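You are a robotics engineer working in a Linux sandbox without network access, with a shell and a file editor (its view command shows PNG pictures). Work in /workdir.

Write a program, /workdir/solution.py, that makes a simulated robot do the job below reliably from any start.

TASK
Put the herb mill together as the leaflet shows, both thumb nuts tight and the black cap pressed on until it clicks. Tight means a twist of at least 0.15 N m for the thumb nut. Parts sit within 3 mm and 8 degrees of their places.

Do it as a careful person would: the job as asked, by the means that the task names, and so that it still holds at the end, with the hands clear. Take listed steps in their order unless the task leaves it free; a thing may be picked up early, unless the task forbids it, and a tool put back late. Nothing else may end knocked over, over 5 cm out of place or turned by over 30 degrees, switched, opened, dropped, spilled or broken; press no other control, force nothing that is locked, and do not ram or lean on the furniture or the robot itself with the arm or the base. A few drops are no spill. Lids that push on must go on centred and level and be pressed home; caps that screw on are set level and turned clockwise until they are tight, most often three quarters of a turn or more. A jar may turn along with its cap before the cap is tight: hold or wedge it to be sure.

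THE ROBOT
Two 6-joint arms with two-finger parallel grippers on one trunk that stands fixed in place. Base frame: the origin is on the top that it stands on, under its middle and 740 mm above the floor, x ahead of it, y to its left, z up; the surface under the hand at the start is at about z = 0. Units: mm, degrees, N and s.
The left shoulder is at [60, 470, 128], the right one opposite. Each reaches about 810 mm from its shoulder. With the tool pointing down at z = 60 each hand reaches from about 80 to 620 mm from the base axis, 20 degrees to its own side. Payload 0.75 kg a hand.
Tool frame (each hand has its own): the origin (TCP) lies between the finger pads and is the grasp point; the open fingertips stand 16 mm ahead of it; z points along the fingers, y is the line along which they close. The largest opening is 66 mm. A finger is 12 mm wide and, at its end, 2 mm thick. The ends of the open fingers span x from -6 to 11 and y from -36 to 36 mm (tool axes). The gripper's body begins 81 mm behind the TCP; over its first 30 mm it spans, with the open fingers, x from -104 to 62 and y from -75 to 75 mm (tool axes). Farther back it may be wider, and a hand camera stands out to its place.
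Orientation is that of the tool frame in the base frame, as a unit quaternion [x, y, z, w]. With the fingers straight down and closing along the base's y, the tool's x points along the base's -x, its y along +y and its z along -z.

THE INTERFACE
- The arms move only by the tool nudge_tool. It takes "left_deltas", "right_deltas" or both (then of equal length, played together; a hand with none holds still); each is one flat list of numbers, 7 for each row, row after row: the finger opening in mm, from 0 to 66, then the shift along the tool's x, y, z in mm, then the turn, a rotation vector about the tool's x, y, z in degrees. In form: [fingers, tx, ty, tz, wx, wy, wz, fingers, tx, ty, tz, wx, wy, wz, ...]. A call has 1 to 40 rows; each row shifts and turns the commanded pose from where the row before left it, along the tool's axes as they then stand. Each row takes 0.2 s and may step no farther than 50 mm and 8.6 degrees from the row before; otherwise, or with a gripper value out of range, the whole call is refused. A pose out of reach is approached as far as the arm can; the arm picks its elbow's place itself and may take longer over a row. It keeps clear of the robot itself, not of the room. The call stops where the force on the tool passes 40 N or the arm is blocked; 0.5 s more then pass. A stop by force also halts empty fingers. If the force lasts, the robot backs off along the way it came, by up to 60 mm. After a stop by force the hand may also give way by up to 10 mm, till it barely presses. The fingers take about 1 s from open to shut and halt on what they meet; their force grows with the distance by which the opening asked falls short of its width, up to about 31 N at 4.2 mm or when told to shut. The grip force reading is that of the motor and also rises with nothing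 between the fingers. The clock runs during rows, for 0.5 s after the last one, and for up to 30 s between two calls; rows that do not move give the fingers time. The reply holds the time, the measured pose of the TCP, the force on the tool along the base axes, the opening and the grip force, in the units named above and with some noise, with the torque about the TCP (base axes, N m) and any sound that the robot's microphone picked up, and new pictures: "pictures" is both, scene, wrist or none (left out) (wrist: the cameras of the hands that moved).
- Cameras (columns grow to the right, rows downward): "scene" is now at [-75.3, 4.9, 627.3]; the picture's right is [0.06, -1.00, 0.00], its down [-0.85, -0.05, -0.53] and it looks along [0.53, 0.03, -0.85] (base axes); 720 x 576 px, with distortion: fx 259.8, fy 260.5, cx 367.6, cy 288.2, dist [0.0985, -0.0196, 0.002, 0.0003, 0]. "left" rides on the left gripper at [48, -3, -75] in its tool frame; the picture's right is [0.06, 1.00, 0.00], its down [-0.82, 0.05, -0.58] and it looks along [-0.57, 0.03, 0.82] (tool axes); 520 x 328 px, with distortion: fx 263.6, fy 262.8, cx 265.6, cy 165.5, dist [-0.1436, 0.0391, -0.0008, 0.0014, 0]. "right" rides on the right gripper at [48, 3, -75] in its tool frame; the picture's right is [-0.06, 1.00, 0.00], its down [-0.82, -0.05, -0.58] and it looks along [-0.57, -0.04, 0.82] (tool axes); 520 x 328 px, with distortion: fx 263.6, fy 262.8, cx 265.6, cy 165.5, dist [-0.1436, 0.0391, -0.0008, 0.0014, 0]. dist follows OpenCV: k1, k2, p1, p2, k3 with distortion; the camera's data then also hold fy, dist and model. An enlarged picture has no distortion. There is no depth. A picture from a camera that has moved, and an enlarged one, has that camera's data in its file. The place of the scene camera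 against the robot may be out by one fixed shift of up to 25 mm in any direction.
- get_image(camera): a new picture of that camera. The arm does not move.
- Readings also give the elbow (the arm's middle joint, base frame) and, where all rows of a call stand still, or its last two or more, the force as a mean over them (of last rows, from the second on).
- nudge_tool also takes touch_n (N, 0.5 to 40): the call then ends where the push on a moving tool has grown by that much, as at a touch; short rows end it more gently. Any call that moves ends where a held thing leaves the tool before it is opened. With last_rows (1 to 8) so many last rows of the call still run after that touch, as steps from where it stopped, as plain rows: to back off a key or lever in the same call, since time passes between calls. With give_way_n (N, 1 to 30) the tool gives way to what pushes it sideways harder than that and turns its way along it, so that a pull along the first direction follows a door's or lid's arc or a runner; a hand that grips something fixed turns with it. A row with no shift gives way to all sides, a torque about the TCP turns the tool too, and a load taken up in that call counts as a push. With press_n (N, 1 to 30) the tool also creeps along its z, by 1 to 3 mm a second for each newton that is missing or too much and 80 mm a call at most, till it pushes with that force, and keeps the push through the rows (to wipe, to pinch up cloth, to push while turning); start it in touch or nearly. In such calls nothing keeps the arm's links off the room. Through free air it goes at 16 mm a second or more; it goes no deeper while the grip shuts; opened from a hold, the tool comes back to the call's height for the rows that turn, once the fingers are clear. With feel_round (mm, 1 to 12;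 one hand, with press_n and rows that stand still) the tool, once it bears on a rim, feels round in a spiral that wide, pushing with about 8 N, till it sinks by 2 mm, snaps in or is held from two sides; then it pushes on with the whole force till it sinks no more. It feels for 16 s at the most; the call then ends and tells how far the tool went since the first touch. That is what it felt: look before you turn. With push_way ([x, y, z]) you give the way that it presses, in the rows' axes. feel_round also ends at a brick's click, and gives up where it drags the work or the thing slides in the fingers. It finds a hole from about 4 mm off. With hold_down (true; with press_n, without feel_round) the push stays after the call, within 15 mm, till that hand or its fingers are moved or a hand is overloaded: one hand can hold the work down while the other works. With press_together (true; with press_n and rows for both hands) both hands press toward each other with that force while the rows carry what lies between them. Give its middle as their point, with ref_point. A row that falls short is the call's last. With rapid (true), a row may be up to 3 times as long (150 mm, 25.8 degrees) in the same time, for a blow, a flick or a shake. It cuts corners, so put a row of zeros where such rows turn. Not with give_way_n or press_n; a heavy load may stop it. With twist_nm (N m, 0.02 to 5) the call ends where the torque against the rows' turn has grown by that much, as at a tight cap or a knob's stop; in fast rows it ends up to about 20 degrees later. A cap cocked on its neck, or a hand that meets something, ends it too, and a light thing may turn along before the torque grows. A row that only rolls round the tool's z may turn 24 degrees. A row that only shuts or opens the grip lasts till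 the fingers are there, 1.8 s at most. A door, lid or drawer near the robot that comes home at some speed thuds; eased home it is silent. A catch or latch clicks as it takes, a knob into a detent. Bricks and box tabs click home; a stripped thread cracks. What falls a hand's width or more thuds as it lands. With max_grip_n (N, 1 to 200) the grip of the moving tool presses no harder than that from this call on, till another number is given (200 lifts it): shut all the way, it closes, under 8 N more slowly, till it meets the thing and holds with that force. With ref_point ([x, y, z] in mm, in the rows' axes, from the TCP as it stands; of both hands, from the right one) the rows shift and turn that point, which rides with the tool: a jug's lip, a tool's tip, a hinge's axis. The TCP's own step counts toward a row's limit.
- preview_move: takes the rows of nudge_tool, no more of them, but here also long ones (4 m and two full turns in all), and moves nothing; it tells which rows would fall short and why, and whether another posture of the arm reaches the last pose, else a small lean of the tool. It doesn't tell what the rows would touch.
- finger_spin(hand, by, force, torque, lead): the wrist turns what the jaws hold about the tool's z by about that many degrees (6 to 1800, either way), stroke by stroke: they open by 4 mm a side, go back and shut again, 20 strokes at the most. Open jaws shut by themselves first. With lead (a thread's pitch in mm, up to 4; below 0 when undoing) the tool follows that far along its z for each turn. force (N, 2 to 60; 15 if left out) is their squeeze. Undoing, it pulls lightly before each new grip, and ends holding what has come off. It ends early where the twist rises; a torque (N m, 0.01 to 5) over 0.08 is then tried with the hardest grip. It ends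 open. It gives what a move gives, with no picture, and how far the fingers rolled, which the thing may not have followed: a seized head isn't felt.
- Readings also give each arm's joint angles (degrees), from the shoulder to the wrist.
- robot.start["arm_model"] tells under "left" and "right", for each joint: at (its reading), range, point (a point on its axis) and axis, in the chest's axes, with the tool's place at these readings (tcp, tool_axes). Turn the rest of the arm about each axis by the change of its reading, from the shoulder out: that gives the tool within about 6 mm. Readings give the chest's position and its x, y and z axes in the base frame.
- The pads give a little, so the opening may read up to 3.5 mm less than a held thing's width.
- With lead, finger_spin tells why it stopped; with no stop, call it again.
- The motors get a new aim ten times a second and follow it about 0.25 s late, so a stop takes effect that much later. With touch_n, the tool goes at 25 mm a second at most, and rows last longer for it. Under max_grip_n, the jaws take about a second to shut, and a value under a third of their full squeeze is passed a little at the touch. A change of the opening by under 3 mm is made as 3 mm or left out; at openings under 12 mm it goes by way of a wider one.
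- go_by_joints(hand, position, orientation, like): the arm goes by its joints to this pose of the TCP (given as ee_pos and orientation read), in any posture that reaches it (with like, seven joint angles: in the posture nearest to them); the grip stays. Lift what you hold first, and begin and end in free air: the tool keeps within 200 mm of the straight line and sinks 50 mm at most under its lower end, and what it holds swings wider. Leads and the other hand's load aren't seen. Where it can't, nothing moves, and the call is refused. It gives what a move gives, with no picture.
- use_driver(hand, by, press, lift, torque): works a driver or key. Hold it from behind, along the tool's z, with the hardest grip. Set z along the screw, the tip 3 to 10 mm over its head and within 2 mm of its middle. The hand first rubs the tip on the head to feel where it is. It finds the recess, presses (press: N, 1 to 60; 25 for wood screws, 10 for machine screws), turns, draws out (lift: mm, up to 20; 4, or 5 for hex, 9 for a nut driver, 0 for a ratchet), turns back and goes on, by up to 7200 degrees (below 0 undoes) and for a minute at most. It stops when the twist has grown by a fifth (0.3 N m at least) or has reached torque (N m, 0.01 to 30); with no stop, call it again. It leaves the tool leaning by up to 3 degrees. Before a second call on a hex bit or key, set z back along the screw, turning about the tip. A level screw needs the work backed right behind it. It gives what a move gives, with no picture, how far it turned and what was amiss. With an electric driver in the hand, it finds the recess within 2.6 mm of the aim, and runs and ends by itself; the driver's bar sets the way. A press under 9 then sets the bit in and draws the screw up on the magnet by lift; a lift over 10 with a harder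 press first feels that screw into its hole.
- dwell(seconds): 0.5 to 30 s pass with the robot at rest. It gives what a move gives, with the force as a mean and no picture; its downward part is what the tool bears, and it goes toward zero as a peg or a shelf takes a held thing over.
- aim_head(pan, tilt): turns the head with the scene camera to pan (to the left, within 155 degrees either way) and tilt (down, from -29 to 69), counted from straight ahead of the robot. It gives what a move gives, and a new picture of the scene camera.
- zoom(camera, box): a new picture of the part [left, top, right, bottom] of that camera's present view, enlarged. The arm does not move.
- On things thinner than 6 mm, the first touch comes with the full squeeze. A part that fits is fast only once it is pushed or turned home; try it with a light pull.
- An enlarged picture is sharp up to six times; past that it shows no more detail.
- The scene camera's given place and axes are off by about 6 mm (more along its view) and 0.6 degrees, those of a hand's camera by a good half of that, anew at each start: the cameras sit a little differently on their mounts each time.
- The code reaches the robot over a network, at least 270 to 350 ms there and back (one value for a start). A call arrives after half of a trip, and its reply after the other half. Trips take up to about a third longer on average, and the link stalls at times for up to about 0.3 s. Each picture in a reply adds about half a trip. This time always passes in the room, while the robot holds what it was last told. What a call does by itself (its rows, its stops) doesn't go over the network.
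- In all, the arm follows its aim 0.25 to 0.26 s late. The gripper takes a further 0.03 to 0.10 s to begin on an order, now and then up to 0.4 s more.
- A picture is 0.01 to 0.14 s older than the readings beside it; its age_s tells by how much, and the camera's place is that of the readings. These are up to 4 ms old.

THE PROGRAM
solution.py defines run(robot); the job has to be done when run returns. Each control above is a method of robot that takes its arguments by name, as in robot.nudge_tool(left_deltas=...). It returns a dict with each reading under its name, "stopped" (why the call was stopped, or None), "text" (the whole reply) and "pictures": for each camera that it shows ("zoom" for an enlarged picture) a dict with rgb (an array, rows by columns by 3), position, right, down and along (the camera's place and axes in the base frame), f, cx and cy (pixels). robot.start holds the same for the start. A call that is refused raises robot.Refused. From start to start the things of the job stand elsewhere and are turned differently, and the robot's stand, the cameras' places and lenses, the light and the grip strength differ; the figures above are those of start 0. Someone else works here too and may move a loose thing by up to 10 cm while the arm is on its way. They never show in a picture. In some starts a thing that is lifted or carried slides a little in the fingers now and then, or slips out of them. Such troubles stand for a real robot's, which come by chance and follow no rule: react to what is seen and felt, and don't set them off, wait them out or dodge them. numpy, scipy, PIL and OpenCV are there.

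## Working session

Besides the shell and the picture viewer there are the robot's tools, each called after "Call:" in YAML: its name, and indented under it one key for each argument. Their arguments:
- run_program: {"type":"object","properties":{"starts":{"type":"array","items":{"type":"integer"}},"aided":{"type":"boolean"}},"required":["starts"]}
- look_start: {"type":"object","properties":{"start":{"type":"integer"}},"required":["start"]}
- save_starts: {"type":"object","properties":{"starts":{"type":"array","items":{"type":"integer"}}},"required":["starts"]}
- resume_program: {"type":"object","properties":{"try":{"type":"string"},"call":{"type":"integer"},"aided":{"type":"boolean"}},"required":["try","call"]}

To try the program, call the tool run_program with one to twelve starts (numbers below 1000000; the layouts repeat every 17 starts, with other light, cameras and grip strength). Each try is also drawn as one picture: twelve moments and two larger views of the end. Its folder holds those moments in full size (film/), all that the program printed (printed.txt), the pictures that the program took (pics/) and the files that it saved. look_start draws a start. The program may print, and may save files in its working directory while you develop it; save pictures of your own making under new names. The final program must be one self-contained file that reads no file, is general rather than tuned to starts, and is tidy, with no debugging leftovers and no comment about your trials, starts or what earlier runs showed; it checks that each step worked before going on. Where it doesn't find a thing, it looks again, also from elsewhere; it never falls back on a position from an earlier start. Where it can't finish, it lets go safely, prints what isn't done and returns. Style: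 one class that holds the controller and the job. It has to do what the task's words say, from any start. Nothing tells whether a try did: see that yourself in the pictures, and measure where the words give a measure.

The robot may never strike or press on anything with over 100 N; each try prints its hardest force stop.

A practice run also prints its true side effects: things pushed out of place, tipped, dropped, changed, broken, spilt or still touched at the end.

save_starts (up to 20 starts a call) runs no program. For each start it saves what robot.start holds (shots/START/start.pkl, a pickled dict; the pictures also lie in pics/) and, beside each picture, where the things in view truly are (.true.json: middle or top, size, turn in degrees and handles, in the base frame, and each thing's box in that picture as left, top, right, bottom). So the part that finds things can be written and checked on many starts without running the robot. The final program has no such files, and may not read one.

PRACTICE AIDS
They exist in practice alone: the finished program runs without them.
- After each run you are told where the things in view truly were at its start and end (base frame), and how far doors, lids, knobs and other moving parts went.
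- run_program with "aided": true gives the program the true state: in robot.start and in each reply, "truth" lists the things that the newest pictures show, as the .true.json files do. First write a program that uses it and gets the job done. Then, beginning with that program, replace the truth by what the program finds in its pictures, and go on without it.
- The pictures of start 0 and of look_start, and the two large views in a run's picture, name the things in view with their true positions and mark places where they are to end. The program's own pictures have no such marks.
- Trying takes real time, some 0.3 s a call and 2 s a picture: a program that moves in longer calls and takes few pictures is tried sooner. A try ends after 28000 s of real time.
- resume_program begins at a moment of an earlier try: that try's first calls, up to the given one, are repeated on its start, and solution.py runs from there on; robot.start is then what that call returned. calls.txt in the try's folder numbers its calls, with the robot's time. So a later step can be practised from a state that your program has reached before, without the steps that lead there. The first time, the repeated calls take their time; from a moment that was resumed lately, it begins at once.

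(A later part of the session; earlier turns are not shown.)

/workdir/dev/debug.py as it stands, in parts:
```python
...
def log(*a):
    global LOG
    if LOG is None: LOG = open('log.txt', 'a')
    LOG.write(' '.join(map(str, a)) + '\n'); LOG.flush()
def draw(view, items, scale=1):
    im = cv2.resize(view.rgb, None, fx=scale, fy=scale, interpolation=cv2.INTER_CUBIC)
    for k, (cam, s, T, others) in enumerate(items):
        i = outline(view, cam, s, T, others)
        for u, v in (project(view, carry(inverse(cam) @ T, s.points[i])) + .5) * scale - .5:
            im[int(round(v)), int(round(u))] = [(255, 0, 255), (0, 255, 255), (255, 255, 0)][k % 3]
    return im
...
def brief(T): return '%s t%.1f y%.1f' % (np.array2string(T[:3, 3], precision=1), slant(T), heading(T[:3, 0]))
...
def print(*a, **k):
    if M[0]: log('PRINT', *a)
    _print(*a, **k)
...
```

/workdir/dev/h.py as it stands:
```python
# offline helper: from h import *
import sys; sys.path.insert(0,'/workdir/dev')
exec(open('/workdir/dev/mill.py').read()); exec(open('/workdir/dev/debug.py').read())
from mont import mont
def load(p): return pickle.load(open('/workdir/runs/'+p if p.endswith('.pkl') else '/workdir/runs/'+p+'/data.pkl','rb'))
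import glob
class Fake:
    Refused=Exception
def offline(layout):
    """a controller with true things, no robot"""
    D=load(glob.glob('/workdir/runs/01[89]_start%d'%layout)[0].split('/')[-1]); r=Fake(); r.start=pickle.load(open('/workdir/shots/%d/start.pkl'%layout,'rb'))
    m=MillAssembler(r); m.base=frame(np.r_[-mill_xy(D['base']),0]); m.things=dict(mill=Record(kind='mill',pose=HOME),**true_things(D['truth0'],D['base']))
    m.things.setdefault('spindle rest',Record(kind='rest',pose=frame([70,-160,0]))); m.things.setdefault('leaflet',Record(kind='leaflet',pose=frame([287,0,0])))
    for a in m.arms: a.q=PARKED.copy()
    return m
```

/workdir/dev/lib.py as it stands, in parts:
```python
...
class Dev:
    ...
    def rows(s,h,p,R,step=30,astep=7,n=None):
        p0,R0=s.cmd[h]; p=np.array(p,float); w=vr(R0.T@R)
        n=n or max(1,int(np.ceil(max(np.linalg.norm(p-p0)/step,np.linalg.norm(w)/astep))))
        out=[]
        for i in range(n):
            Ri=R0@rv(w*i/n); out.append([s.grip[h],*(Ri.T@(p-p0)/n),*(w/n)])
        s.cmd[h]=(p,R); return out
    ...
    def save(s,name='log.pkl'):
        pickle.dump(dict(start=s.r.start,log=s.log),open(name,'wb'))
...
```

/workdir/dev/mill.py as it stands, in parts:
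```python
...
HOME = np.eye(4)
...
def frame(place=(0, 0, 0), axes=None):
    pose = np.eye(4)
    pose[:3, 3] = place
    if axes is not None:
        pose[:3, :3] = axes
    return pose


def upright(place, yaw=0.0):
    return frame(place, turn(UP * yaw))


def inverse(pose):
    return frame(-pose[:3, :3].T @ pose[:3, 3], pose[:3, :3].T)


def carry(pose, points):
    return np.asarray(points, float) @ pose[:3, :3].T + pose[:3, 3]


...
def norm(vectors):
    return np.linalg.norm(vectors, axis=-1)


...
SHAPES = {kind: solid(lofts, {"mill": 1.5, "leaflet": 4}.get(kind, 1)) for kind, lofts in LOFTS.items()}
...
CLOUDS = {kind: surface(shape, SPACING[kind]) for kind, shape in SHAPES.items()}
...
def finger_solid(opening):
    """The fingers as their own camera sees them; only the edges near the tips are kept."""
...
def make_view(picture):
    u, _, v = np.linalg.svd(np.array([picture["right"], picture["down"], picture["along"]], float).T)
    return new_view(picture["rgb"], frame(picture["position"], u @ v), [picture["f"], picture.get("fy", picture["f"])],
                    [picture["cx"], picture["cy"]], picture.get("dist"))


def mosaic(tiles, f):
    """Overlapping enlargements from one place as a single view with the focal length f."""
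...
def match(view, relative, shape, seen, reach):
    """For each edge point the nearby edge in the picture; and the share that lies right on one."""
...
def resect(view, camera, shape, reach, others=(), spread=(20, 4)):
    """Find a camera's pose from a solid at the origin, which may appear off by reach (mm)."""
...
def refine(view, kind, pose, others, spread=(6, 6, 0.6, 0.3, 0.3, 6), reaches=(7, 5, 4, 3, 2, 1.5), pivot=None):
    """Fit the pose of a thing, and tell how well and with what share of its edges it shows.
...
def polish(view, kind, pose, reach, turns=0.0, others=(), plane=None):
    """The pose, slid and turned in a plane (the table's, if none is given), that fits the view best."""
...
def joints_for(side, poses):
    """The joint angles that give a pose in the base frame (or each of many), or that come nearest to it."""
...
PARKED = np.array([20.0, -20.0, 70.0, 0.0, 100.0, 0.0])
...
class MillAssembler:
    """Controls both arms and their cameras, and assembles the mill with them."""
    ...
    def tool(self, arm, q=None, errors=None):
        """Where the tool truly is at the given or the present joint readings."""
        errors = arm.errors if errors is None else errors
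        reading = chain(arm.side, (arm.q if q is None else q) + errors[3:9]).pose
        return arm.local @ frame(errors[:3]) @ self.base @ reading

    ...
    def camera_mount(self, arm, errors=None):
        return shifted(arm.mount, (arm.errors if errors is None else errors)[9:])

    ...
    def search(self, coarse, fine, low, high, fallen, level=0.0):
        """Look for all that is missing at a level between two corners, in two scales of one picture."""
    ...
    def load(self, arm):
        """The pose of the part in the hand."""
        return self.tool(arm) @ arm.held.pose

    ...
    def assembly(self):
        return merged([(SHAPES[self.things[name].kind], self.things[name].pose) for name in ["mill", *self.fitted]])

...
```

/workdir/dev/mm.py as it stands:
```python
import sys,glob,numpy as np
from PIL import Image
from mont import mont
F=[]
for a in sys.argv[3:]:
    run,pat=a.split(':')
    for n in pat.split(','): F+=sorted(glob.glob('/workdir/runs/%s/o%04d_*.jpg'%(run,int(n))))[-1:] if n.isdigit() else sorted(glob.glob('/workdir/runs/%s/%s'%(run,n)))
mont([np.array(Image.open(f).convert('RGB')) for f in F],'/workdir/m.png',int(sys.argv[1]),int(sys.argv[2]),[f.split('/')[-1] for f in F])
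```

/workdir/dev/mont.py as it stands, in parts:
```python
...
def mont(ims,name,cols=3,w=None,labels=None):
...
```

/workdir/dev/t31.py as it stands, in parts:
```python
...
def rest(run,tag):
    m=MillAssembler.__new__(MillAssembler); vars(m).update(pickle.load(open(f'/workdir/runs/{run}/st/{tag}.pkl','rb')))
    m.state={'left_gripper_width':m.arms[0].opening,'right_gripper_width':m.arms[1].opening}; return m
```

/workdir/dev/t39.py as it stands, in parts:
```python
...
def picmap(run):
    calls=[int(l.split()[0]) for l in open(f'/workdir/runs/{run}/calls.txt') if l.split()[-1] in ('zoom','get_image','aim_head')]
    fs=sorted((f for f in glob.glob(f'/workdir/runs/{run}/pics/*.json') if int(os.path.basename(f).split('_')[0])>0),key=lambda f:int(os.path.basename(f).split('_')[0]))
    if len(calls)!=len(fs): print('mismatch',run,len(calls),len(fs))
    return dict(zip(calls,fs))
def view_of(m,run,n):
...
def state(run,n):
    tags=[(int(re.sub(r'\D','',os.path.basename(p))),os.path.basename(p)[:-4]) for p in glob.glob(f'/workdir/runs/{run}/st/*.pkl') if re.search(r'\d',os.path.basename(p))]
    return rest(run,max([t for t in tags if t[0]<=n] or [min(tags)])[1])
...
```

```bash
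cd /workdir/runs; for r in 061_start7[2-9] 061_start8[0-2] 058_start6[0-3]; do echo -n "$r: "; python3 - $r <<'E'
import sys,re
out=''
for l in open(sys.argv[1]+'/log.txt'):
    if l.startswith('PLAN') and 'nut' in l: out+='\n    '+l.split()[3][0]+' '
    g=re.search(r'straddle nut q ([\d.]+).*\[(.*)\]',l)
    if g: out+='%.1f '%(float(g[2].split()[2])-82)
    if 'twist' in l: out+='T' if 'STOP' not in l else 'S'
print(re.sub(r'(T[-\d.]+ ){4,}',lambda m:'..%dT.. '%m[0].count('T'),out))
E
done; cd ../dev; python3 mm.py 4 470 061_start72:169,174,179,184 061_start74:302,318,342,367
```

```text
061_start72: 
    r 7.0 7.1 6.9 6.6 
061_start73: 
    r 6.5 6.4 6.2 5.8 5.3 4.4 3.3 2.4 1.6 1.1 0.6 0.6 0.4 0.6 S0.5 S
    r 
    l 
    l 
    r 
    l 6.6 6.5 6.2 5.8 5.3 4.5 3.6 2.7 1.7 1.1 1.0 0.7 0.6 0.6 S0.5 S
061_start74: 
    r 
    l 6.3 6.1 5.7 5.4 4.5 3.7 2.7 1.6 0.6 0.3 0.3 S0.1 S
    r 6.8 7.0 6.9 6.6 0.4 0.3 ..23T.. T
    l 
    l 
    l 1.9 1.2 0.7 0.2 0.7 ..14T.. S0.0 S
061_start75: 
061_start76: 
    r 
    r 6.5 6.4 6.0 5.6 5.2 4.3 3.4 2.3 1.3 0.8 0.6 0.6 0.6 0.6 S0.4 S
    r 
    l 
    l 6.1 5.9 5.5 4.8 3.8 2.8 1.8 0.8 0.2 0.2 S0.2 S
061_start77: 
    r 6.3 6.1 5.7 5.3 4.5 3.5 2.6 1.7 0.9 0.6 0.3 0.2 S0.2 S
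    r 
    l 6.4 6.4 6.1 5.7 5.3 4.5 3.6 2.6 1.5 0.9 0.7 0.6 0.6 0.5 S0.5 S
061_start78: 
    r 
    l 6.3 6.2 5.8 5.3 4.6 3.7 2.7 1.7 0.8 0.4 0.5 S0.5 S
    l 5.7 5.5 4.7 3.9 3.1 2.0 1.2 0.7 0.3 0.6 ..4T.. S0.1 S
061_start79: 
    r 6.6 6.6 6.2 5.7 5.3 4.5 3.6 2.6 1.5 0.9 0.7 0.7 0.6 0.6 S0.6 S
    l 
    l 5.8 5.4 4.5 3.6 2.6 1.6 0.6 0.0 0.0 ..5T.. S-0.3 S
061_start80: 
    r 6.3 6.1 5.8 5.3 4.5 3.6 2.6 1.6 0.7 0.4 0.0 S-0.1 S
    r 
    l 6.7 6.6 6.3 6.0 5.5 4.8 3.8 2.9 1.8 1.0 0.9 0.8 0.8 0.8 S0.9 S
061_start81: 
    r 
    l 6.2 5.9 5.5 4.9 4.1 3.4 2.3 1.3 0.7 0.4 0.5 S0.5 S
    r 
    l 5.7 5.1 4.2 3.5 2.6 1.6 0.8 0.2 0.4 ..9T.. S0.3 S
061_start82: 
    r 6.7 6.7 6.4 6.0 5.6 5.2 4.4 3.4 2.5 1.6 1.1 1.0 1.0 0.9 0.9 T1.0 T0.9 T0.9 S1.0 S
    r 
    l 5.9 5.7 5.3 4.5 3.5 2.5 1.6 0.8 0.2 0.0 T-0.2 T-0.2 T-0.3 S-0.2 ..4T.. S-0.2 S
058_start60: 
    r 6.0 5.0 4.0 4.0 3.0 2.0 1.0 1.0 ..7T.. S0.0 S
    l 
    l 6.0 6.0 5.0 5.0 4.0 4.0 3.0 2.0 1.0 0.0 0.0 0.0 0.0 0.0 S0.0 S
058_start61: 
058_start62: 
    r 
    r 
    r 6.0 6.0 5.0 5.0 4.0 3.0 2.0 1.0 0.0 0.0 0.0 S0.0 S
    r 
    l 6.0 6.0 5.0 5.0 4.0 4.0 3.0 2.0 1.0 0.0 0.0 0.0 0.0 0.0 0.0 S0.0 S
058_start63: 
    r 6.0 6.0 5.0 5.0 4.0 3.0 2.0 1.0 0.0 0.0 0.0 S0.0 S
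    r 
    l 6.0 6.0 5.0 5.0 4.0 3.0 2.0 1.0 0.0 0.0 0.0 0.0 0.0 0.0 S0.0 S
```

View /workdir/m.png

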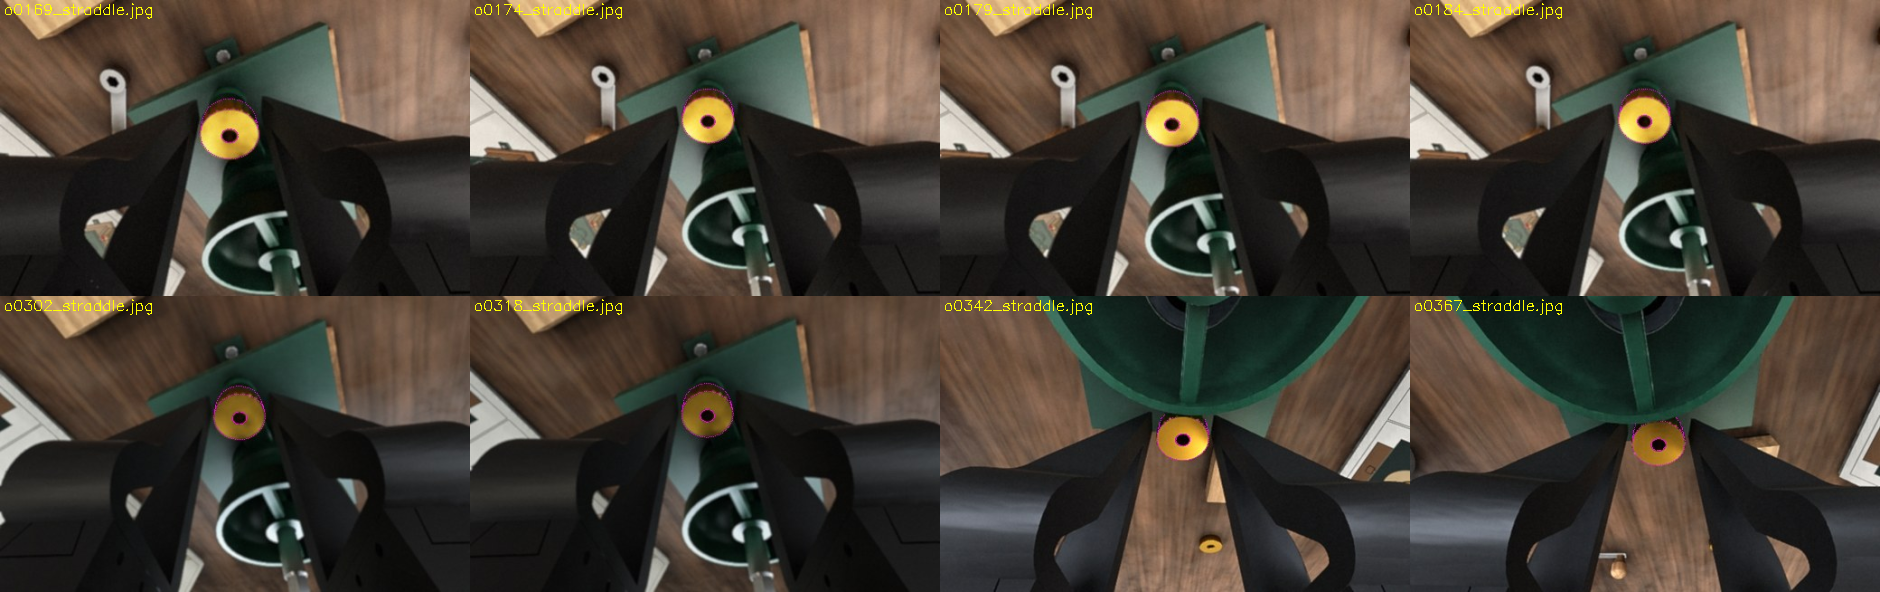

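```bash
cd /workdir/runs/061_start74; sed -n '/checkpoint collar/,$p' log.txt | grep -v "orient\|search_mill" | cut -c1-190 | head -90; echo; cd ../061_start76; sed -n '/checkpoint collar/,$p' log.txt | grep -v "orient\|search_mill" | cut -c1-190 | head -40
```

```text
=== checkpoint collar call 715 clock 1530.2 cpu 180
PLAN crank right cost 7.9 lean 24 to [  0.   0. 149.] w 16 [array([  50.,   -1.,  142.,   34.,   45., -118.]), array([68., 33., 56., -4., 66.,  9.])]
 #718 inspect crank q 0.77/0.89 [-150.1 -312.8   -0.1] t0.7 y-8.7 
 #720 inspect crank q 0.68/0.88 [-150.4 -312.9    0.2] t0.9 y-8.6 
 #723 settle t1550 tool [-146.4 -316.    17.7] F [ 0.2 -1.2  2. ] Mz -0.06 w 29.6 lag [ 0.3 -0.7 -0.6 -0.   0.7  0.5]
 #726 regard crank q 0.73/0.78 [-149.2 -313.8   24.8] t1.4 y-9.4 
 #726 regard crank q 0.81/0.76 [-148.9 -313.5   24.9] t1.5 y-10.0 
 #726 regard crank q 0.78/0.76 [-148.8 -313.5   24.8] t1.4 y-10.2 
 #729 bring t1566 [ -1.4   0.1 169.3] t0.2 y-89.7 F [-0.3 -0.3  0.5] Mz -0.04 w 15.2 lag [-0.2 -0.4 -1.5 -0.1  0.7  0.1]
 #731 regard crank q 0.71/0.76 [ -2.3   0.8 169.1] t0.5 y-89.5 
 #731 regard crank q 0.71/0.77 [ -2.3   0.9 169. ] t0.7 y-89.4 
 #731 regard crank q 0.71/0.77 [ -2.4   0.8 169. ] t0.6 y-89.4 
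 #738 settle t1577 [ -0.7  -0.7 175.9] t0.2 y-89.6 F [-2.2 -7.1 -3. ] Mz 0.05 w 15.2 lag [ 0.2 -1.1 -1.7 -0.2  0.3  0.1]
 #739 descend t1580 [ -0.4  -1.4 158.6] t2.1 y-89.7 F [-3.1 -5.1 -0.6] Mz -0.03 w 15.2 lag [ 0.1 -0.4 -1.7  0.   0.5  0.1]
 #740 bring t1582 [ -0.3  -0.3 166. ] t0.5 y-90.2 F [3.9 9.4 1.5] Mz 0.05 w 15.2 lag [ 0.1 -1.8 -1.6  0.3  0.7  0.1]
 #742 regard crank q 0.70/0.76 [ -0.5  -0.  165.9] t0.5 y-90.0 
 #742 regard crank q 0.70/0.77 [ -0.6   0.  165.8] t0.6 y-89.8 
 #742 regard crank q 0.70/0.77 [ -0.7   0.  165.8] t0.5 y-89.8 
 #749 settle t1592 [  0.5  -0.5 163.1] t0.4 y-90.1 F [ 0.1 -0.7 -3.4] Mz 0.05 w 15.2 lag [ 0.2 -2.1 -1.9  0.2  0.3  0.1]
 #750 descend t1595 [  0.4   1.  158.4] t0.8 y-90.2 F [-1.5 -3.3  3.2] Mz 0.03 w 15.2 lag [ 0.1 -0.2 -1.1  0.2  0.5 -0.1]
 #752 bear t1601 [ -0.6   1.1 155.7] t0.1 y-90.0 F [-2.1 -8.2 -2.8] Mz 0.01 w 15.2 lag [ 0.2 -1.3 -0.8 -0.1 -0.7  0.3]
 #753 bring t1603 [ -1.3  -0.1 150.6] t0.1 y-90.0 F [ 2.5  3.1 -0.4] Mz -0.04 w 15.2 lag [-0.2 -1.5 -0.7  0.2  0.4 -0.2]
PRINT Attempt 1 to fit the crank failed: the crank sticks on the spindle.
=== checkpoint trouble754 call 754 clock 1604.4 cpu 184
 #757 regard crank q 0.82/0.77 [-127.8 -161.    27.9] t0.8 y30.3 
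 #757 regard crank q 0.82/0.77 [-127.8 -161.    27.9] t0.8 y30.3 
 #757 regard crank q 0.83/0.77 [-127.8 -161.1   27.9] t0.9 y30.4 
 #758 bring t1620 [-128.7 -163.3    0. ] t0.2 y30.4 F [ 1.6 -1.1  9.4] Mz -0.06 w 15.2 lag [ 0.4 -0.4  0.3 -0.  -0.5  0.1]
 #760 let_go t1625 tool [-106.6 -157.    64.5] F [-0.6 -0.1 -2. ] Mz 0.02 w 30.0 lag [-0.3 -1.8 -0.5 -0.1  0.   0.2]
 #761 inspect crank q 0.81/0.78 [-128.2 -162.7   -0.2] t0.6 y30.6 
STOCK {'box': '[-96.3 250.2   0. ] t0.8 y28.8', 'spindle rest': '[  69.1 -159.6    0. ] t0.3 y-0.2', 'cap': '[-86.4 111.4   0. ] t0.0 y-0.0'} missing ['crank']
=== checkpoint stock886 call 886 clock 2162.7 cpu 415
PRINT Attempt 2 to fit the crank failed: the crank is nowhere to be seen.
=== checkpoint trouble886 call 886 clock 2162.7 cpu 415
 #893 FOUND crank by head q 0.91/1.00 [-125.7 -161.2    0. ] t0.0 y30.7 
STOCK {'box': '[-96.3 250.2   0. ] t0.9 y28.8', 'spindle rest': '[  69.1 -159.6    0. ] t0.3 y-0.2', 'cap': '[-86.4 111.4   0. ] t0.1 y-0.0'} missing ['crank']
=== checkpoint stock1011 call 1011 clock 2806.5 cpu 718
PRINT Attempt 3 to fit the crank failed: the crank is nowhere to be seen.
=== checkpoint trouble1011 call 1011 clock 2806.5 cpu 718
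 #1018 FOUND crank by head q 0.90/1.00 [-125.7 -161.2    0. ] t0.0 y30.7 
STOCK {'box': '[-96.3 250.1   0. ] t0.9 y28.8', 'spindle rest': '[  69.1 -159.6    0. ] t0.3 y-0.3', 'cap': '[-86.4 111.4   0. ] t0.1 y-0.0'} missing ['crank']
=== checkpoint stock1135 call 1135 clock 3423.1 cpu 1012
PRINT Attempt 4 to fit the crank failed: the crank is nowhere to be seen.
PRINT Giving up: it was not possible to fit the crank. Parts not fitted: crank, cap, box.
END []

=== checkpoint collar call 489 clock 1188.8 cpu 91
PLAN crank right cost 8.4 lean 24 to [  0.   0. 149.] w 16 [array([ 63.,  20., 108., -11.,  73., -17.]), array([ 70.,  32.,  57.,  17.,  74., 128.])]
 #493 inspect crank q 0.76/0.83 [  38.9 -291.8   -0.6] t0.2 y55.5 
 #495 inspect crank q 0.93/0.69 [  38.7 -291.9   -0.5] t0.7 y55.7 
 #497 settle t1208 tool [  39.  -287.4   17.8] F [ 0.9  2.4 -0.6] Mz 0.07 w 29.9 lag [-0.3 -1.8  0.6 -0.1 -0.4  0.3]
 #500 regard crank q 0.98/0.33 [  37.8 -294.8   23.7] t1.1 y55.4 
 #500 regard crank q 0.99/0.43 [  37.8 -292.9   23.6] t9.1 y55.3 
 #500 regard crank q 0.99/0.32 [  37.7 -294.8   23.8] t1.0 y55.1 
  #501 nudge_tool stopped in row 16 (right hand): the held thing left the tool; the commanded pose is now the measured one
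PRINT Attempt 1 to fit the crank failed: the crank slipped out of the fingers.
=== checkpoint trouble501 call 501 clock 1217.4 cpu 92
STOCK {'box': '[ -49.3 -178.     0. ] t0.2 y176.1', 'spindle rest': '[  69.2 -159.5    0. ] t0.1 y89.8', 'cap': '[  56.7 -463.7    0. ] t0.0 y-0.0'} missing ['crank']
=== checkpoint stock615 call 615 clock 1724.8 cpu 332
PRINT Attempt 2 to fit the crank failed: the crank is nowhere to be seen.
=== checkpoint trouble615 call 615 clock 1724.8 cpu 332
STOCK {'box': '[ -49.3 -178.     0. ] t0.3 y176.1', 'spindle rest': '[  69.2 -159.5    0. ] t0.1 y89.8', 'cap': '[  56.8 -463.7    0. ] t0.0 y-0.0'} missing ['crank']
=== checkpoint stock727 call 727 clock 2252.7 cpu 563
PRINT Attempt 3 to fit the crank failed: the crank is nowhere to be seen.
=== checkpoint trouble727 call 727 clock 2252.7 cpu 563
STOCK {'box': '[ -49.2 -178.     0. ] t0.3 y176.1', 'spindle rest': '[  69.2 -159.5    0. ] t0.1 y89.8', 'cap': '[  56.8 -463.7    0. ] t0.0 y-0.0'} missing ['crank']
=== checkpoint stock841 call 841 clock 2805.8 cpu 818
PRINT Attempt 4 to fit the crank failed: the crank is nowhere to be seen.
PRINT Giving up: it was not possible to fit the crank. Parts not fitted: crank, cap, box.
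END []
```

```bash
cd /workdir/dev; cat t31.py | head -20; sed -n 760,780p ../runs/061_start74/calls.txt; cat > t62.py <<'E'
from t39 import *
run='061_start74'
m=rest(run,'stock886')
ims=[]
ns=[n for n in picmap(run) if 893<n<906 or 769<n<782]
print(ns)
for n in ns:
    v=view_of(m,run,n)
    ims.append(draw(v,[(v.pose,SHAPES['crank'],upright([-125.7,-161.2,0],30.7),v.screens)]))
mont(ims,'/workdir/m.png',3,520,[str(n) for n in ns])
E
python3 t62.py
```

```text
from h import *
def rest(run,tag):
    m=MillAssembler.__new__(MillAssembler); vars(m).update(pickle.load(open(f'/workdir/runs/{run}/st/{tag}.pkl','rb')))
    m.state={'left_gripper_width':m.arms[0].opening,'right_gripper_width':m.arms[1].opening}; return m
760 1625.0 s nudge_tool
761 1625.3 s zoom
762 1628.5 s nudge_tool
763 1637.5 s nudge_tool
764 1637.9 s zoom
765 1638.4 s zoom
766 1638.9 s zoom
767 1639.4 s zoom
768 1639.9 s zoom
769 1640.4 s zoom
770 1644.4 s nudge_tool
771 1649.3 s nudge_tool
772 1649.7 s zoom
773 1656.3 s nudge_tool
774 1660.3 s nudge_tool
775 1660.7 s zoom
776 1670.8 s nudge_tool
777 1671.3 s zoom
778 1683.4 s nudge_tool
779 1688.1 s nudge_tool
780 1688.4 s zoom
[772, 775, 777, 780, 897, 901, 903]
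```

View /workdir/m.png

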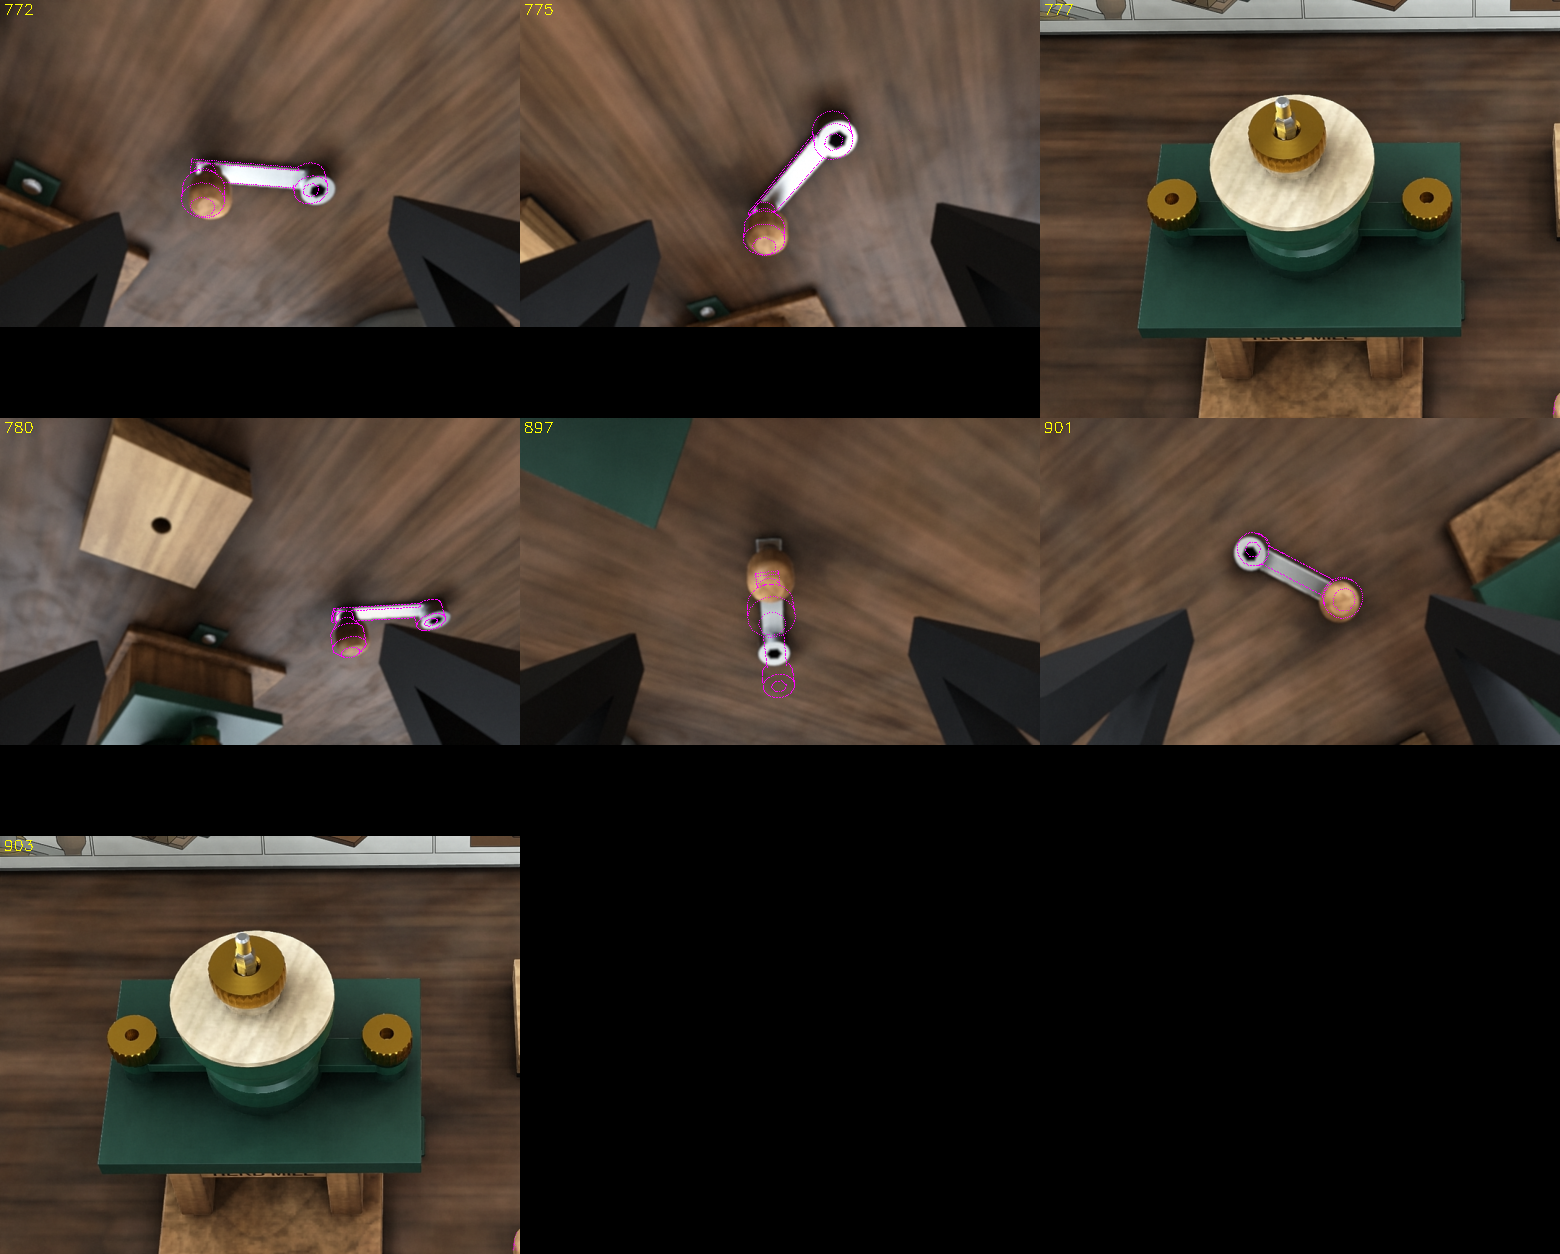

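```bash
cd /workdir/dev; cat h.py | head -30; cat > t62.py <<'E'
from t39 import *
run='061_start74'
for n in (772,775,901):
    m=rest(run,'stock886'); m.vacant=[]
    v=view_of(m,run,n)
    pose=upright([-125.7,-161.2,0],30.7); cloud=carry(pose,CLOUDS['crank']); middle=cloud.mean(0)*[1,1,0]; reach=15+norm(cloud[:,:2]-middle[:2]).max()
    def decide(name,trials):
        for t in sorted(trials,key=lambda t:-t.quality)[:4]: print('  ',n,name,'%.2f/%.2f ev %.0f'%(t.quality,t.share,t.evidence),brief(t.pose))
        return MillAssembler.decide(m,name,trials)
    m.decide=decide
    m.search(mosaic([v],190),v,middle[:2]-reach,middle[:2]+reach,True,0)
    print(n,'found' if 'crank' in m.things else 'NOT')
    f=refine(v,'crank',polish(v,'crank',pose,8,8,v.screens).pose,v.screens,(6,6,2.5,3,3,6),(7,5,3,2,2,1.5)); print('  direct',f.quality,f.share,brief(f.pose))
    Image.fromarray(draw(v,[(v.pose,SHAPES['crank'],f.pose,v.screens)],3)).save(f'/workdir/c{n}.png')
mont([np.array(Image.open(f'/workdir/c{n}.png')) for n in (772,775)],'/workdir/m.png',2,900,['',''])
E
python3 t62.py
```

```text
# offline helper: from h import *
import sys; sys.path.insert(0,'/workdir/dev')
exec(open('/workdir/dev/mill.py').read()); exec(open('/workdir/dev/debug.py').read())
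from mont import mont
def load(p): return pickle.load(open('/workdir/runs/'+p if p.endswith('.pkl') else '/workdir/runs/'+p+'/data.pkl','rb'))
import glob
class Fake:
    Refused=Exception
def offline(layout):
    """a controller with true things, no robot"""
    D=load(glob.glob('/workdir/runs/01[89]_start%d'%layout)[0].split('/')[-1]); r=Fake(); r.start=pickle.load(open('/workdir/shots/%d/start.pkl'%layout,'rb'))
    m=MillAssembler(r); m.base=frame(np.r_[-mill_xy(D['base']),0]); m.things=dict(mill=Record(kind='mill',pose=HOME),**true_things(D['truth0'],D['base']))
    m.things.setdefault('spindle rest',Record(kind='rest',pose=frame([70,-160,0]))); m.things.setdefault('leaflet',Record(kind='leaflet',pose=frame([287,0,0])))
    for a in m.arms: a.q=PARKED.copy()
    return m
   772 crank 0.72/1.00 ev 232 [-129.  -162.8    0. ] t1.0 y31.0
   772 crank 0.71/1.00 ev 233 [-129.  -162.8    0. ] t1.0 y31.0
   772 crank 0.58/1.00 ev 139 [-122.2 -172.9    8.7] t72.2 y32.5
   772 crank 0.56/1.00 ev 145 [-125.4 -168.4    0. ] t0.9 y37.5
772 NOT
  direct 0.7127026282706633 1.0 [-129.  -162.8    0.5] t1.0 y30.9
   775 crank 0.72/1.00 ev 209 [-128.  -161.7    0. ] t1.8 y30.5
   775 crank 0.71/1.00 ev 209 [-128.  -161.7    0. ] t1.8 y30.5
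   775 crank 0.41/1.00 ev 82 [ -82.5 -130.6    0. ] t1.9 y-139.7
   775 crank 0.40/1.00 ev 79 [ -79.8 -132.6    0. ] t3.5 y-149.1
775 NOT
  direct 0.7113436960751939 1.0 [-128.  -161.7    0.9] t1.8 y30.5
   901 crank 0.75/1.00 ev 193 [-124.3 -164.9    0. ] t1.7 y30.5
   901 crank 0.75/1.00 ev 193 [-124.3 -164.9    0. ] t1.7 y30.5
   901 crank 0.61/1.00 ev 136 [ -74.5 -132.2    0. ] t3.0 y-148.0
   901 crank 0.59/1.00 ev 137 [ -74.1 -131.8    0. ] t2.7 y-147.8
901 found
  direct 0.7444684502369905 1.0 [-125.  -163.1    0.8] t2.4 y31.0
```

View /workdir/m.png

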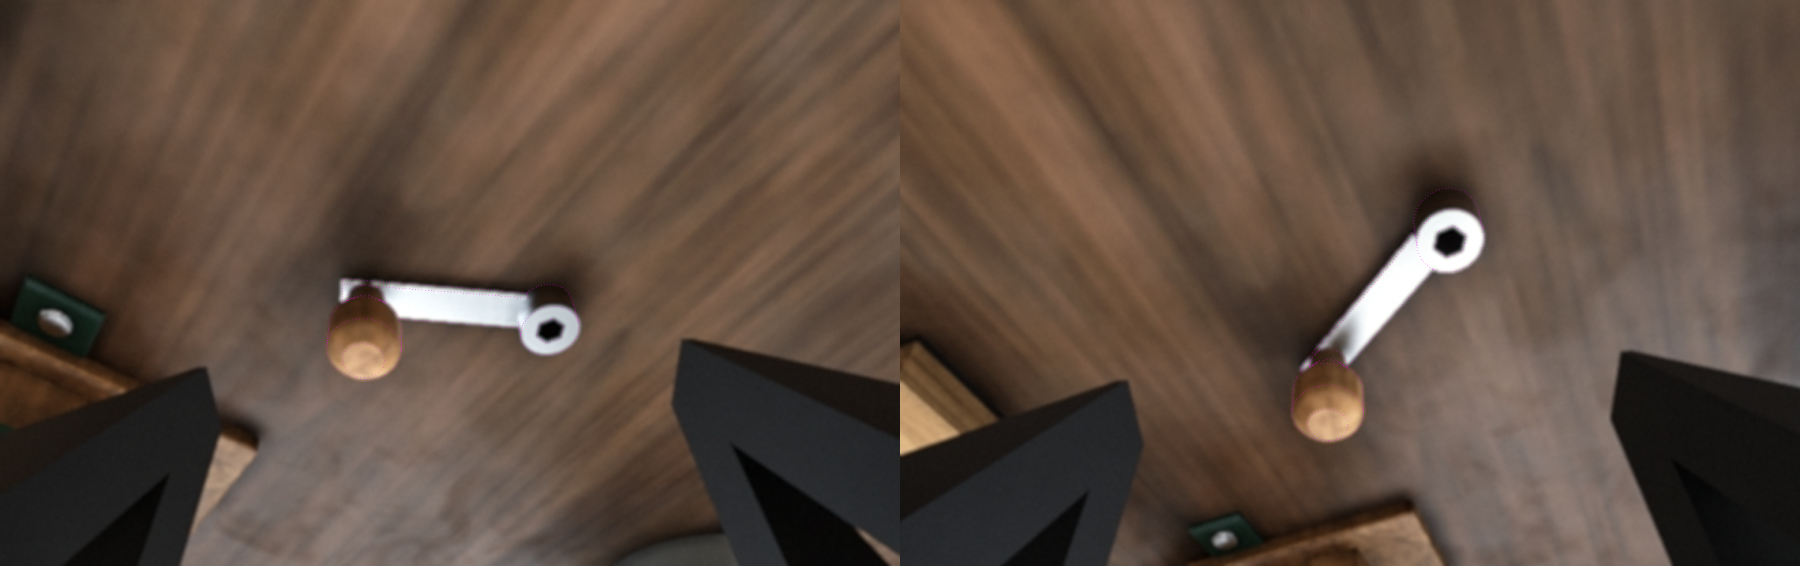

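```bash
cd /workdir/dev; grep "regard spindle" ../runs/059_*/log.txt | head -8 | cut -c1-150; cat > t63.py <<'E'
from t39 import *
for run,lo,hi in (('061_start72',0,999),('061_start74',290,375),('061_start74',540,660),('061_start82',0,260),('061_start79',280,400)):
    ns=[int(l.split()[0][1:]) for l in open(f'/workdir/runs/{run}/log.txt') if 'straddle nut' in l]
    ns=[n for n in ns if lo<=n<=hi]; rows={}
    for n in ns:
        m=state(run,n)
        f=picmap(run)[n]; d=json.load(open(f)); d['rgb']=np.array(Image.open(f[:-5]+'.png').convert('RGB')); v=make_view(d)
        a=min(m.arms,key=lambda a:norm(a.q-PARKED)*-1); q=joints_for(a.side,v.pose@inverse(a.mount))
        v.pose=m.tool(a,q)@m.camera_mount(a); v.screens=[(finger_solid(29),m.tool(a,q))]
        nut=[t for k,t in m.things.items() if 'nut' in k and k not in m.fitted and t.pose[2,3]>60]
        y=np.sign(m.tool(a,q)[1,3])*60
        r=resect(v,v.pose,m.assembly(),4,v.screens+[(SHAPES['nut'],frame([0,y,85]))],(2,.5)); v.pose=r.pose
        oth=v.screens+[(m.assembly(),HOME)]
        for tag,sp,z0 in (('old lo',(1,1,1.5,2,2,0),82),('old hi',(1,1,1.5,2,2,0),88),('new lo',(.4,.4,6,2,2,0),82),('new hi',(.4,.4,6,2,2,0),88),('mid lo',(.7,.7,8,2,2,0),82),('mid hi',(.7,.7,8,2,2,0),88)):
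            g=refine(v,'nut',frame([0,y,z0]),oth,sp,(12,9,7,5,4,3,2,1.5) if tag[0]!='o' else (7,5,4,3,2,1.5))
            rows.setdefault(tag,[]).append('%.1f(%.1f,%d)'%(g.pose[2,3]-82,norm(g.pose[:2,3]-[0,y]),g.quality*100))
    print(run,ns)
    for k,r in rows.items(): print('  ',k,' '.join(r[:16]))
E
python3 t63.py
```

```text
 #19 regard spindle q 0.89/1.00 [ 7.  13.2 81.5] t17.1 y-77.4 | true [-1. -2. 78.] t18 y-115
 #19 regard spindle q 0.88/1.00 [ 7.  13.3 81.4] t17.5 y-77.3 | true [-1. -2. 78.] t18 y-115
 #24 regard spindle q 0.83/1.00 [-0.1  0.6 70.4] t0.4 y-14.8 | true [ 1.  0. 70.] t2 y-52
 #24 regard spindle q 0.83/0.99 [-0.4  0.7 69.3] t2.4 y-14.9 | true [ 1.  0. 70.] t2 y-52
061_start72 [169, 174, 179, 184]
   old lo -0.2(0.2,33) 1.2(1.1,58) 1.2(1.0,58) 1.1(0.9,59)
   old hi 7.0(0.4,91) 6.7(0.3,92) 6.5(0.4,92) 6.2(0.5,89)
   new lo 6.9(0.1,93) 6.5(0.1,91) 6.1(0.1,93) 5.6(0.1,90)
   new hi 7.0(0.2,92) 6.6(0.1,91) 6.2(0.1,93) 5.8(0.1,90)
   mid lo 7.2(0.4,90) 6.8(0.3,91) 6.4(0.3,93) 5.9(0.3,90)
   mid hi 7.3(0.4,91) 6.9(0.3,91) 6.5(0.4,93) 6.1(0.4,90)
061_start74 [302, 307, 313, 318, 342, 346, 351, 356, 362, 367, 372]
   old lo 1.0(1.1,55) 0.8(0.9,58) 0.8(0.8,53) 0.8(0.8,57) 1.9(0.9,96) 2.4(0.6,93) 1.9(0.8,93) 2.0(0.8,96) 1.8(0.7,96) 1.8(0.8,98) 1.8(0.7,95)
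   old hi 6.8(0.2,91) 6.5(0.4,89) 6.4(0.4,90) 6.2(0.5,83) 4.7(0.4,98) 4.6(0.5,93) 4.4(0.5,99) 4.4(0.6,98) 4.4(0.5,95) 4.4(0.7,99) 4.4(0.5,96)
   new lo 6.8(0.1,91) 6.1(0.1,92) 5.9(0.1,87) 5.6(0.1,86) 4.0(0.1,98) 3.8(0.1,94) 3.4(0.1,97) 3.5(0.0,95) 3.4(0.0,97) 3.4(0.1,99) 3.3(0.1,96)
   new hi 7.0(0.1,92) 6.3(0.1,93) 6.1(0.1,88) 5.7(0.1,86) 4.1(0.1,98) 3.9(0.1,94) 3.5(0.0,97) 3.5(0.0,95) 3.5(0.0,98) 3.5(0.1,99) 3.4(0.1,96)
   mid lo 7.2(0.3,91) 6.5(0.3,88) 6.3(0.3,89) 5.9(0.3,84) 3.9(0.2,98) 3.9(0.2,95) 3.3(0.1,97) 3.5(0.1,95) 3.3(0.1,97) 3.4(0.1,99) 3.2(0.1,96)
   mid hi 7.3(0.3,91) 6.7(0.4,90) 6.5(0.3,90) 6.0(0.3,84) 4.0(0.2,98) 3.9(0.2,95) 3.4(0.1,97) 3.5(0.1,95) 3.4(0.1,98) 3.5(0.1,100) 3.3(0.1,96)
061_start74 [543, 549, 554, 559, 563, 568, 573, 578, 586, 592, 597, 602, 609, 616, 622, 631, 637, 642, 647, 654]
   old lo 1.4(0.5,97) 0.7(0.2,89) 0.3(0.3,92) 0.1(0.2,85) 0.6(0.2,93) 0.4(0.0,94) 0.2(0.1,97) 0.1(0.2,100) 0.1(0.1,96) 0.1(0.1,100) 0.0(0.0,95) -0.1(0.1,98) -0.0(0.1,25) 0.1(0.1,96) -0.1(0.1,98) -0.2(0.2,94)
   old hi 3.8(0.8,97) 3.5(1.1,82) 3.1(1.1,89) 3.5(1.2,81) 3.7(1.3,67) 3.3(1.4,91) 3.6(1.2,90) 3.6(1.3,90) 3.6(1.4,87) 3.8(1.3,92) 3.7(1.3,89) 3.8(1.3,88) 5.9(0.7,19) 3.4(1.4,93) 3.8(1.3,91) 4.1(1.3,62)
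   new lo 2.4(0.1,97) 1.0(0.0,89) 0.6(0.1,93) 0.2(0.0,86) 0.7(0.1,92) 0.5(0.0,94) 0.4(0.0,98) 0.2(0.1,99) 0.1(0.0,95) 0.1(0.1,100) 0.0(0.0,96) -0.1(0.1,98) -0.2(0.0,22) 0.0(0.0,96) -0.2(0.0,98) -0.3(0.1,95)
   new hi 2.5(0.1,97) 1.1(0.0,89) 0.7(0.1,93) 0.3(0.0,87) 0.8(0.1,92) 0.6(0.1,94) 0.5(0.0,98) 0.3(0.1,100) 0.2(0.0,95) 0.2(0.1,100) 0.1(0.0,96) 0.0(0.1,98) 4.3(0.0,24) 0.1(0.0,96) -0.1(0.0,98) -0.2(0.1,94)
   mid lo 2.4(0.1,97) 1.0(0.0,89) 0.5(0.2,93) 0.2(0.1,85) 0.8(0.2,92) 0.6(0.1,94) 0.4(0.1,98) 0.2(0.1,98) 0.1(0.0,95) 0.1(0.1,100) 0.0(0.0,96) -0.1(0.1,98) -4.1(0.1,23) 0.1(0.0,96) -0.2(0.1,97) -0.3(0.1,94)
   mid hi 2.5(0.1,97) 1.1(0.0,89) 0.6(0.1,93) 0.2(0.1,86) 0.9(0.2,92) 0.7(0.1,94) 0.5(0.1,98) 0.3(0.1,97) 0.2(0.1,95) 0.2(0.1,100) 0.1(0.1,96) 0.0(0.1,98) 0.9(0.2,18) 0.1(0.1,96) -0.1(0.1,98) -0.2(0.1,94)
061_start82 [204, 210, 216, 223, 229, 234, 241, 250, 258]
   old lo 1.2(1.3,61) 1.0(1.1,60) 1.1(1.0,63) 1.2(0.9,63) 1.2(0.9,65) 1.3(0.8,92) 1.5(0.7,93) 1.3(0.5,92) 0.9(0.3,91)
   old hi 6.7(0.1,90) 6.4(0.2,93) 6.1(0.2,96) 5.9(0.3,91) 5.6(0.4,89) 5.3(0.4,93) 4.7(0.5,94) 4.2(0.7,93) 4.1(0.8,92)
   new lo 6.6(0.1,91) 6.3(0.1,91) 5.8(0.1,95) 5.4(0.0,90) 5.0(0.0,87) 4.5(0.1,92) 3.6(0.0,95) 2.6(0.0,93) 1.7(0.0,92)
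   new hi 6.7(0.1,90) 6.4(0.1,91) 6.0(0.1,95) 5.6(0.1,90) 5.1(0.1,87) 4.6(0.1,93) 3.8(0.1,95) 2.8(0.0,92) 1.8(0.0,95)
   mid lo 6.8(0.2,90) 6.5(0.2,93) 6.0(0.1,97) 5.6(0.1,91) 5.1(0.1,87) 4.6(0.1,93) 3.7(0.1,95) 2.7(0.0,92) 1.7(0.0,92)
   mid hi 6.9(0.2,90) 6.6(0.2,92) 6.1(0.2,97) 5.7(0.2,91) 5.2(0.2,87) 4.7(0.2,93) 3.8(0.1,95) 2.8(0.1,92) 1.8(0.0,93)
061_start79 [326, 331, 337, 343, 349, 355, 361, 366, 371, 376, 382, 387, 392, 397]
   old lo 0.8(0.7,50) 2.0(1.0,90) 2.5(0.7,91) 2.1(0.5,90) 1.5(0.3,95) 0.9(0.2,93) 0.2(0.1,90) -0.2(0.1,86) 0.0(0.2,91) -0.1(0.0,90) -0.2(0.1,95) -0.3(0.0,93) -0.4(0.0,92) -0.3(0.0,90)
   old hi 5.8(0.3,93) 5.4(0.3,94) 4.7(0.4,89) 4.0(0.5,92) 3.4(0.7,91) 3.1(0.8,91) 5.4(0.3,41) 6.7(0.4,47) 6.5(0.7,49) 6.7(0.6,54) 6.2(0.6,48) 6.3(0.5,51) 6.3(0.5,48) 6.3(0.5,56)
   new lo 5.5(0.0,91) 5.0(0.1,95) 4.0(0.0,91) 3.1(0.0,92) 2.1(0.0,95) 1.3(0.0,95) 0.3(0.1,91) -0.2(0.0,87) -0.0(0.1,90) -0.2(0.0,90) -0.3(0.0,96) -0.3(0.0,93) -0.4(0.0,91) -0.4(0.0,90)
   new hi 5.5(0.1,94) 5.1(0.1,94) 4.1(0.0,92) 3.2(0.0,90) 2.2(0.1,96) 1.3(0.0,93) 0.3(0.1,90) -0.1(0.0,88) 0.0(0.1,90) 7.7(0.1,54) 6.3(0.2,41) 3.1(0.1,36) 3.4(0.0,41) 6.8(0.1,50)
   mid lo 5.6(0.1,91) 5.1(0.2,95) 4.1(0.1,92) 3.2(0.1,92) 2.2(0.1,95) 1.3(0.1,95) 0.3(0.1,91) -0.2(0.1,87) -0.0(0.1,91) -0.2(0.0,92) -0.3(0.0,96) -0.4(0.0,93) -0.5(0.0,91) -0.4(0.0,90)
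   mid hi 5.6(0.2,92) 5.2(0.2,94) 4.1(0.1,92) 3.2(0.1,89) 2.2(0.1,95) 1.2(0.1,93) 0.3(0.1,90) -0.2(0.1,87) 0.1(0.1,91) 7.4(0.2,53) 5.8(0.3,46) 4.3(0.2,45) 4.0(0.1,40) 6.7(0.2,50)
```

```bash
cd /workdir/runs; python3 - <<'E'
import glob,re
for f in sorted(glob.glob('05[5-9]_*/log.txt')+glob.glob('06*/log.txt')):
    best={}
    for l in open(f):
        g=re.match(r' #(\d+) search_mill (\w+) q ([\d.]+)/([\d.]+) (\[.*?\] t[\d.]+)',l)
        if g:
            k=(int(g[1]),g[2]); best[k]=max(best.get(k,(0,)),(float(g[3]),g[4],g[5]))
    for k,v in best.items(): print(f[:-8],k,v)
E
```

```text
055_start48 (297, 'nut') (0.25, '1.00', '[-1.6 57.2 82. ] t1.0')
055_start48 (414, 'nut') (0.24, '1.00', '[-2.8 57.2 83.8] t1.3')
055_start48 (533, 'nut') (0.25, '1.00', '[-2.6 57.  82.4] t2.7')
055_start58 (156, 'spindle') (0.3, '1.00', '[ 3.4 -0.8 59.3] t0.3')
055_start58 (271, 'spindle') (0.34, '1.00', '[-3.5  3.2 52.1] t0.6')
055_start58 (386, 'spindle') (0.33, '1.00', '[-4.  3. 53.] t0.5')
058_start61 (94, 'spindle') (0.28, '1.00', '[-0.1  3.4 58.8] t1.0')
058_start61 (109, 'spindle') (0.29, '1.00', '[-0.2  3.4 58.7] t0.6')
058_start61 (222, 'spindle') (0.31, '1.00', '[-3.2  2.8 63.3] t1.9')
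058_start61 (337, 'spindle') (0.29, '1.00', '[-3.4  3.3 62.8] t1.2')
058_start64 (297, 'nut') (0.83, '1.00', '[-3.5 59.4 82.3] t0.6')
059_start61 (10, 'spindle') (0.86, '1.00', '[ 5.8 13.6 60. ] t17.7')
060_start64 (10, 'nut') (0.86, '1.00', '[-2.  60.1 81.6] t5.1')
060_start64 (30, 'nut') (0.85, '1.00', '[-2.2 59.  81.6] t5.4')
060_start64 (51, 'nut') (0.86, '1.00', '[-2.8 58.  81.7] t5.6')
061_start74 (332, 'nut') (0.99, '1.00', '[ -1.1 -60.   88.7] t4.2')
061_start74 (478, 'nut') (0.97, '1.00', '[  2.  -60.1  82.9] t5.1')
061_start74 (498, 'nut') (0.97, '1.00', '[ -2.2 -60.2  88.9] t4.6')
061_start74 (517, 'nut') (0.98, '1.00', '[ -2.3 -60.2  88.8] t4.2')
061_start74 (535, 'nut') (0.98, '1.00', '[ -2.4 -59.8  88.9] t4.0')
061_start74 (777, 'crank') (0.33, '0.92', '[  3.4   0.5 150.2] t18.1')
061_start74 (903, 'crank') (0.33, '0.91', '[  3.3   0.5 150.1] t18.0')
061_start74 (1026, 'crank') (0.32, '0.91', '[  3.3   0.6 150.1] t17.8')
061_start75 (165, 'spindle') (0.36, '1.00', '[-3.4  3.4 64.2] t0.6')
061_start75 (224, 'spindle') (0.35, '1.00', '[-10.7   2.4  71.5] t8.5')
061_start75 (354, 'spindle') (0.34, '1.00', '[-8.8  2.6 68.9] t8.1')
061_start76 (511, 'crank') (0.39, '0.90', '[ -0.1  -8.4 150. ] t18.4')
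061_start76 (623, 'crank') (0.41, '0.90', '[ -0.2  -8.2 150.2] t17.5')
061_start76 (735, 'crank') (0.4, '0.92', '[ -0.4  -8.4 150. ] t15.6')
061_start83 (90, 'spindle') (0.29, '1.00', '[-8.5 12.9 66.7] t18.1')
061_start83 (208, 'spindle') (0.29, '0.99', '[-13.7  11.1  66.1] t17.1')
061_start83 (232, 'spindle') (0.28, '1.00', '[  7.7 -12.4  58.9] t18.5')
061_start83 (350, 'spindle') (0.28, '1.00', '[-13.4  11.5  66.4] t17.1')
```

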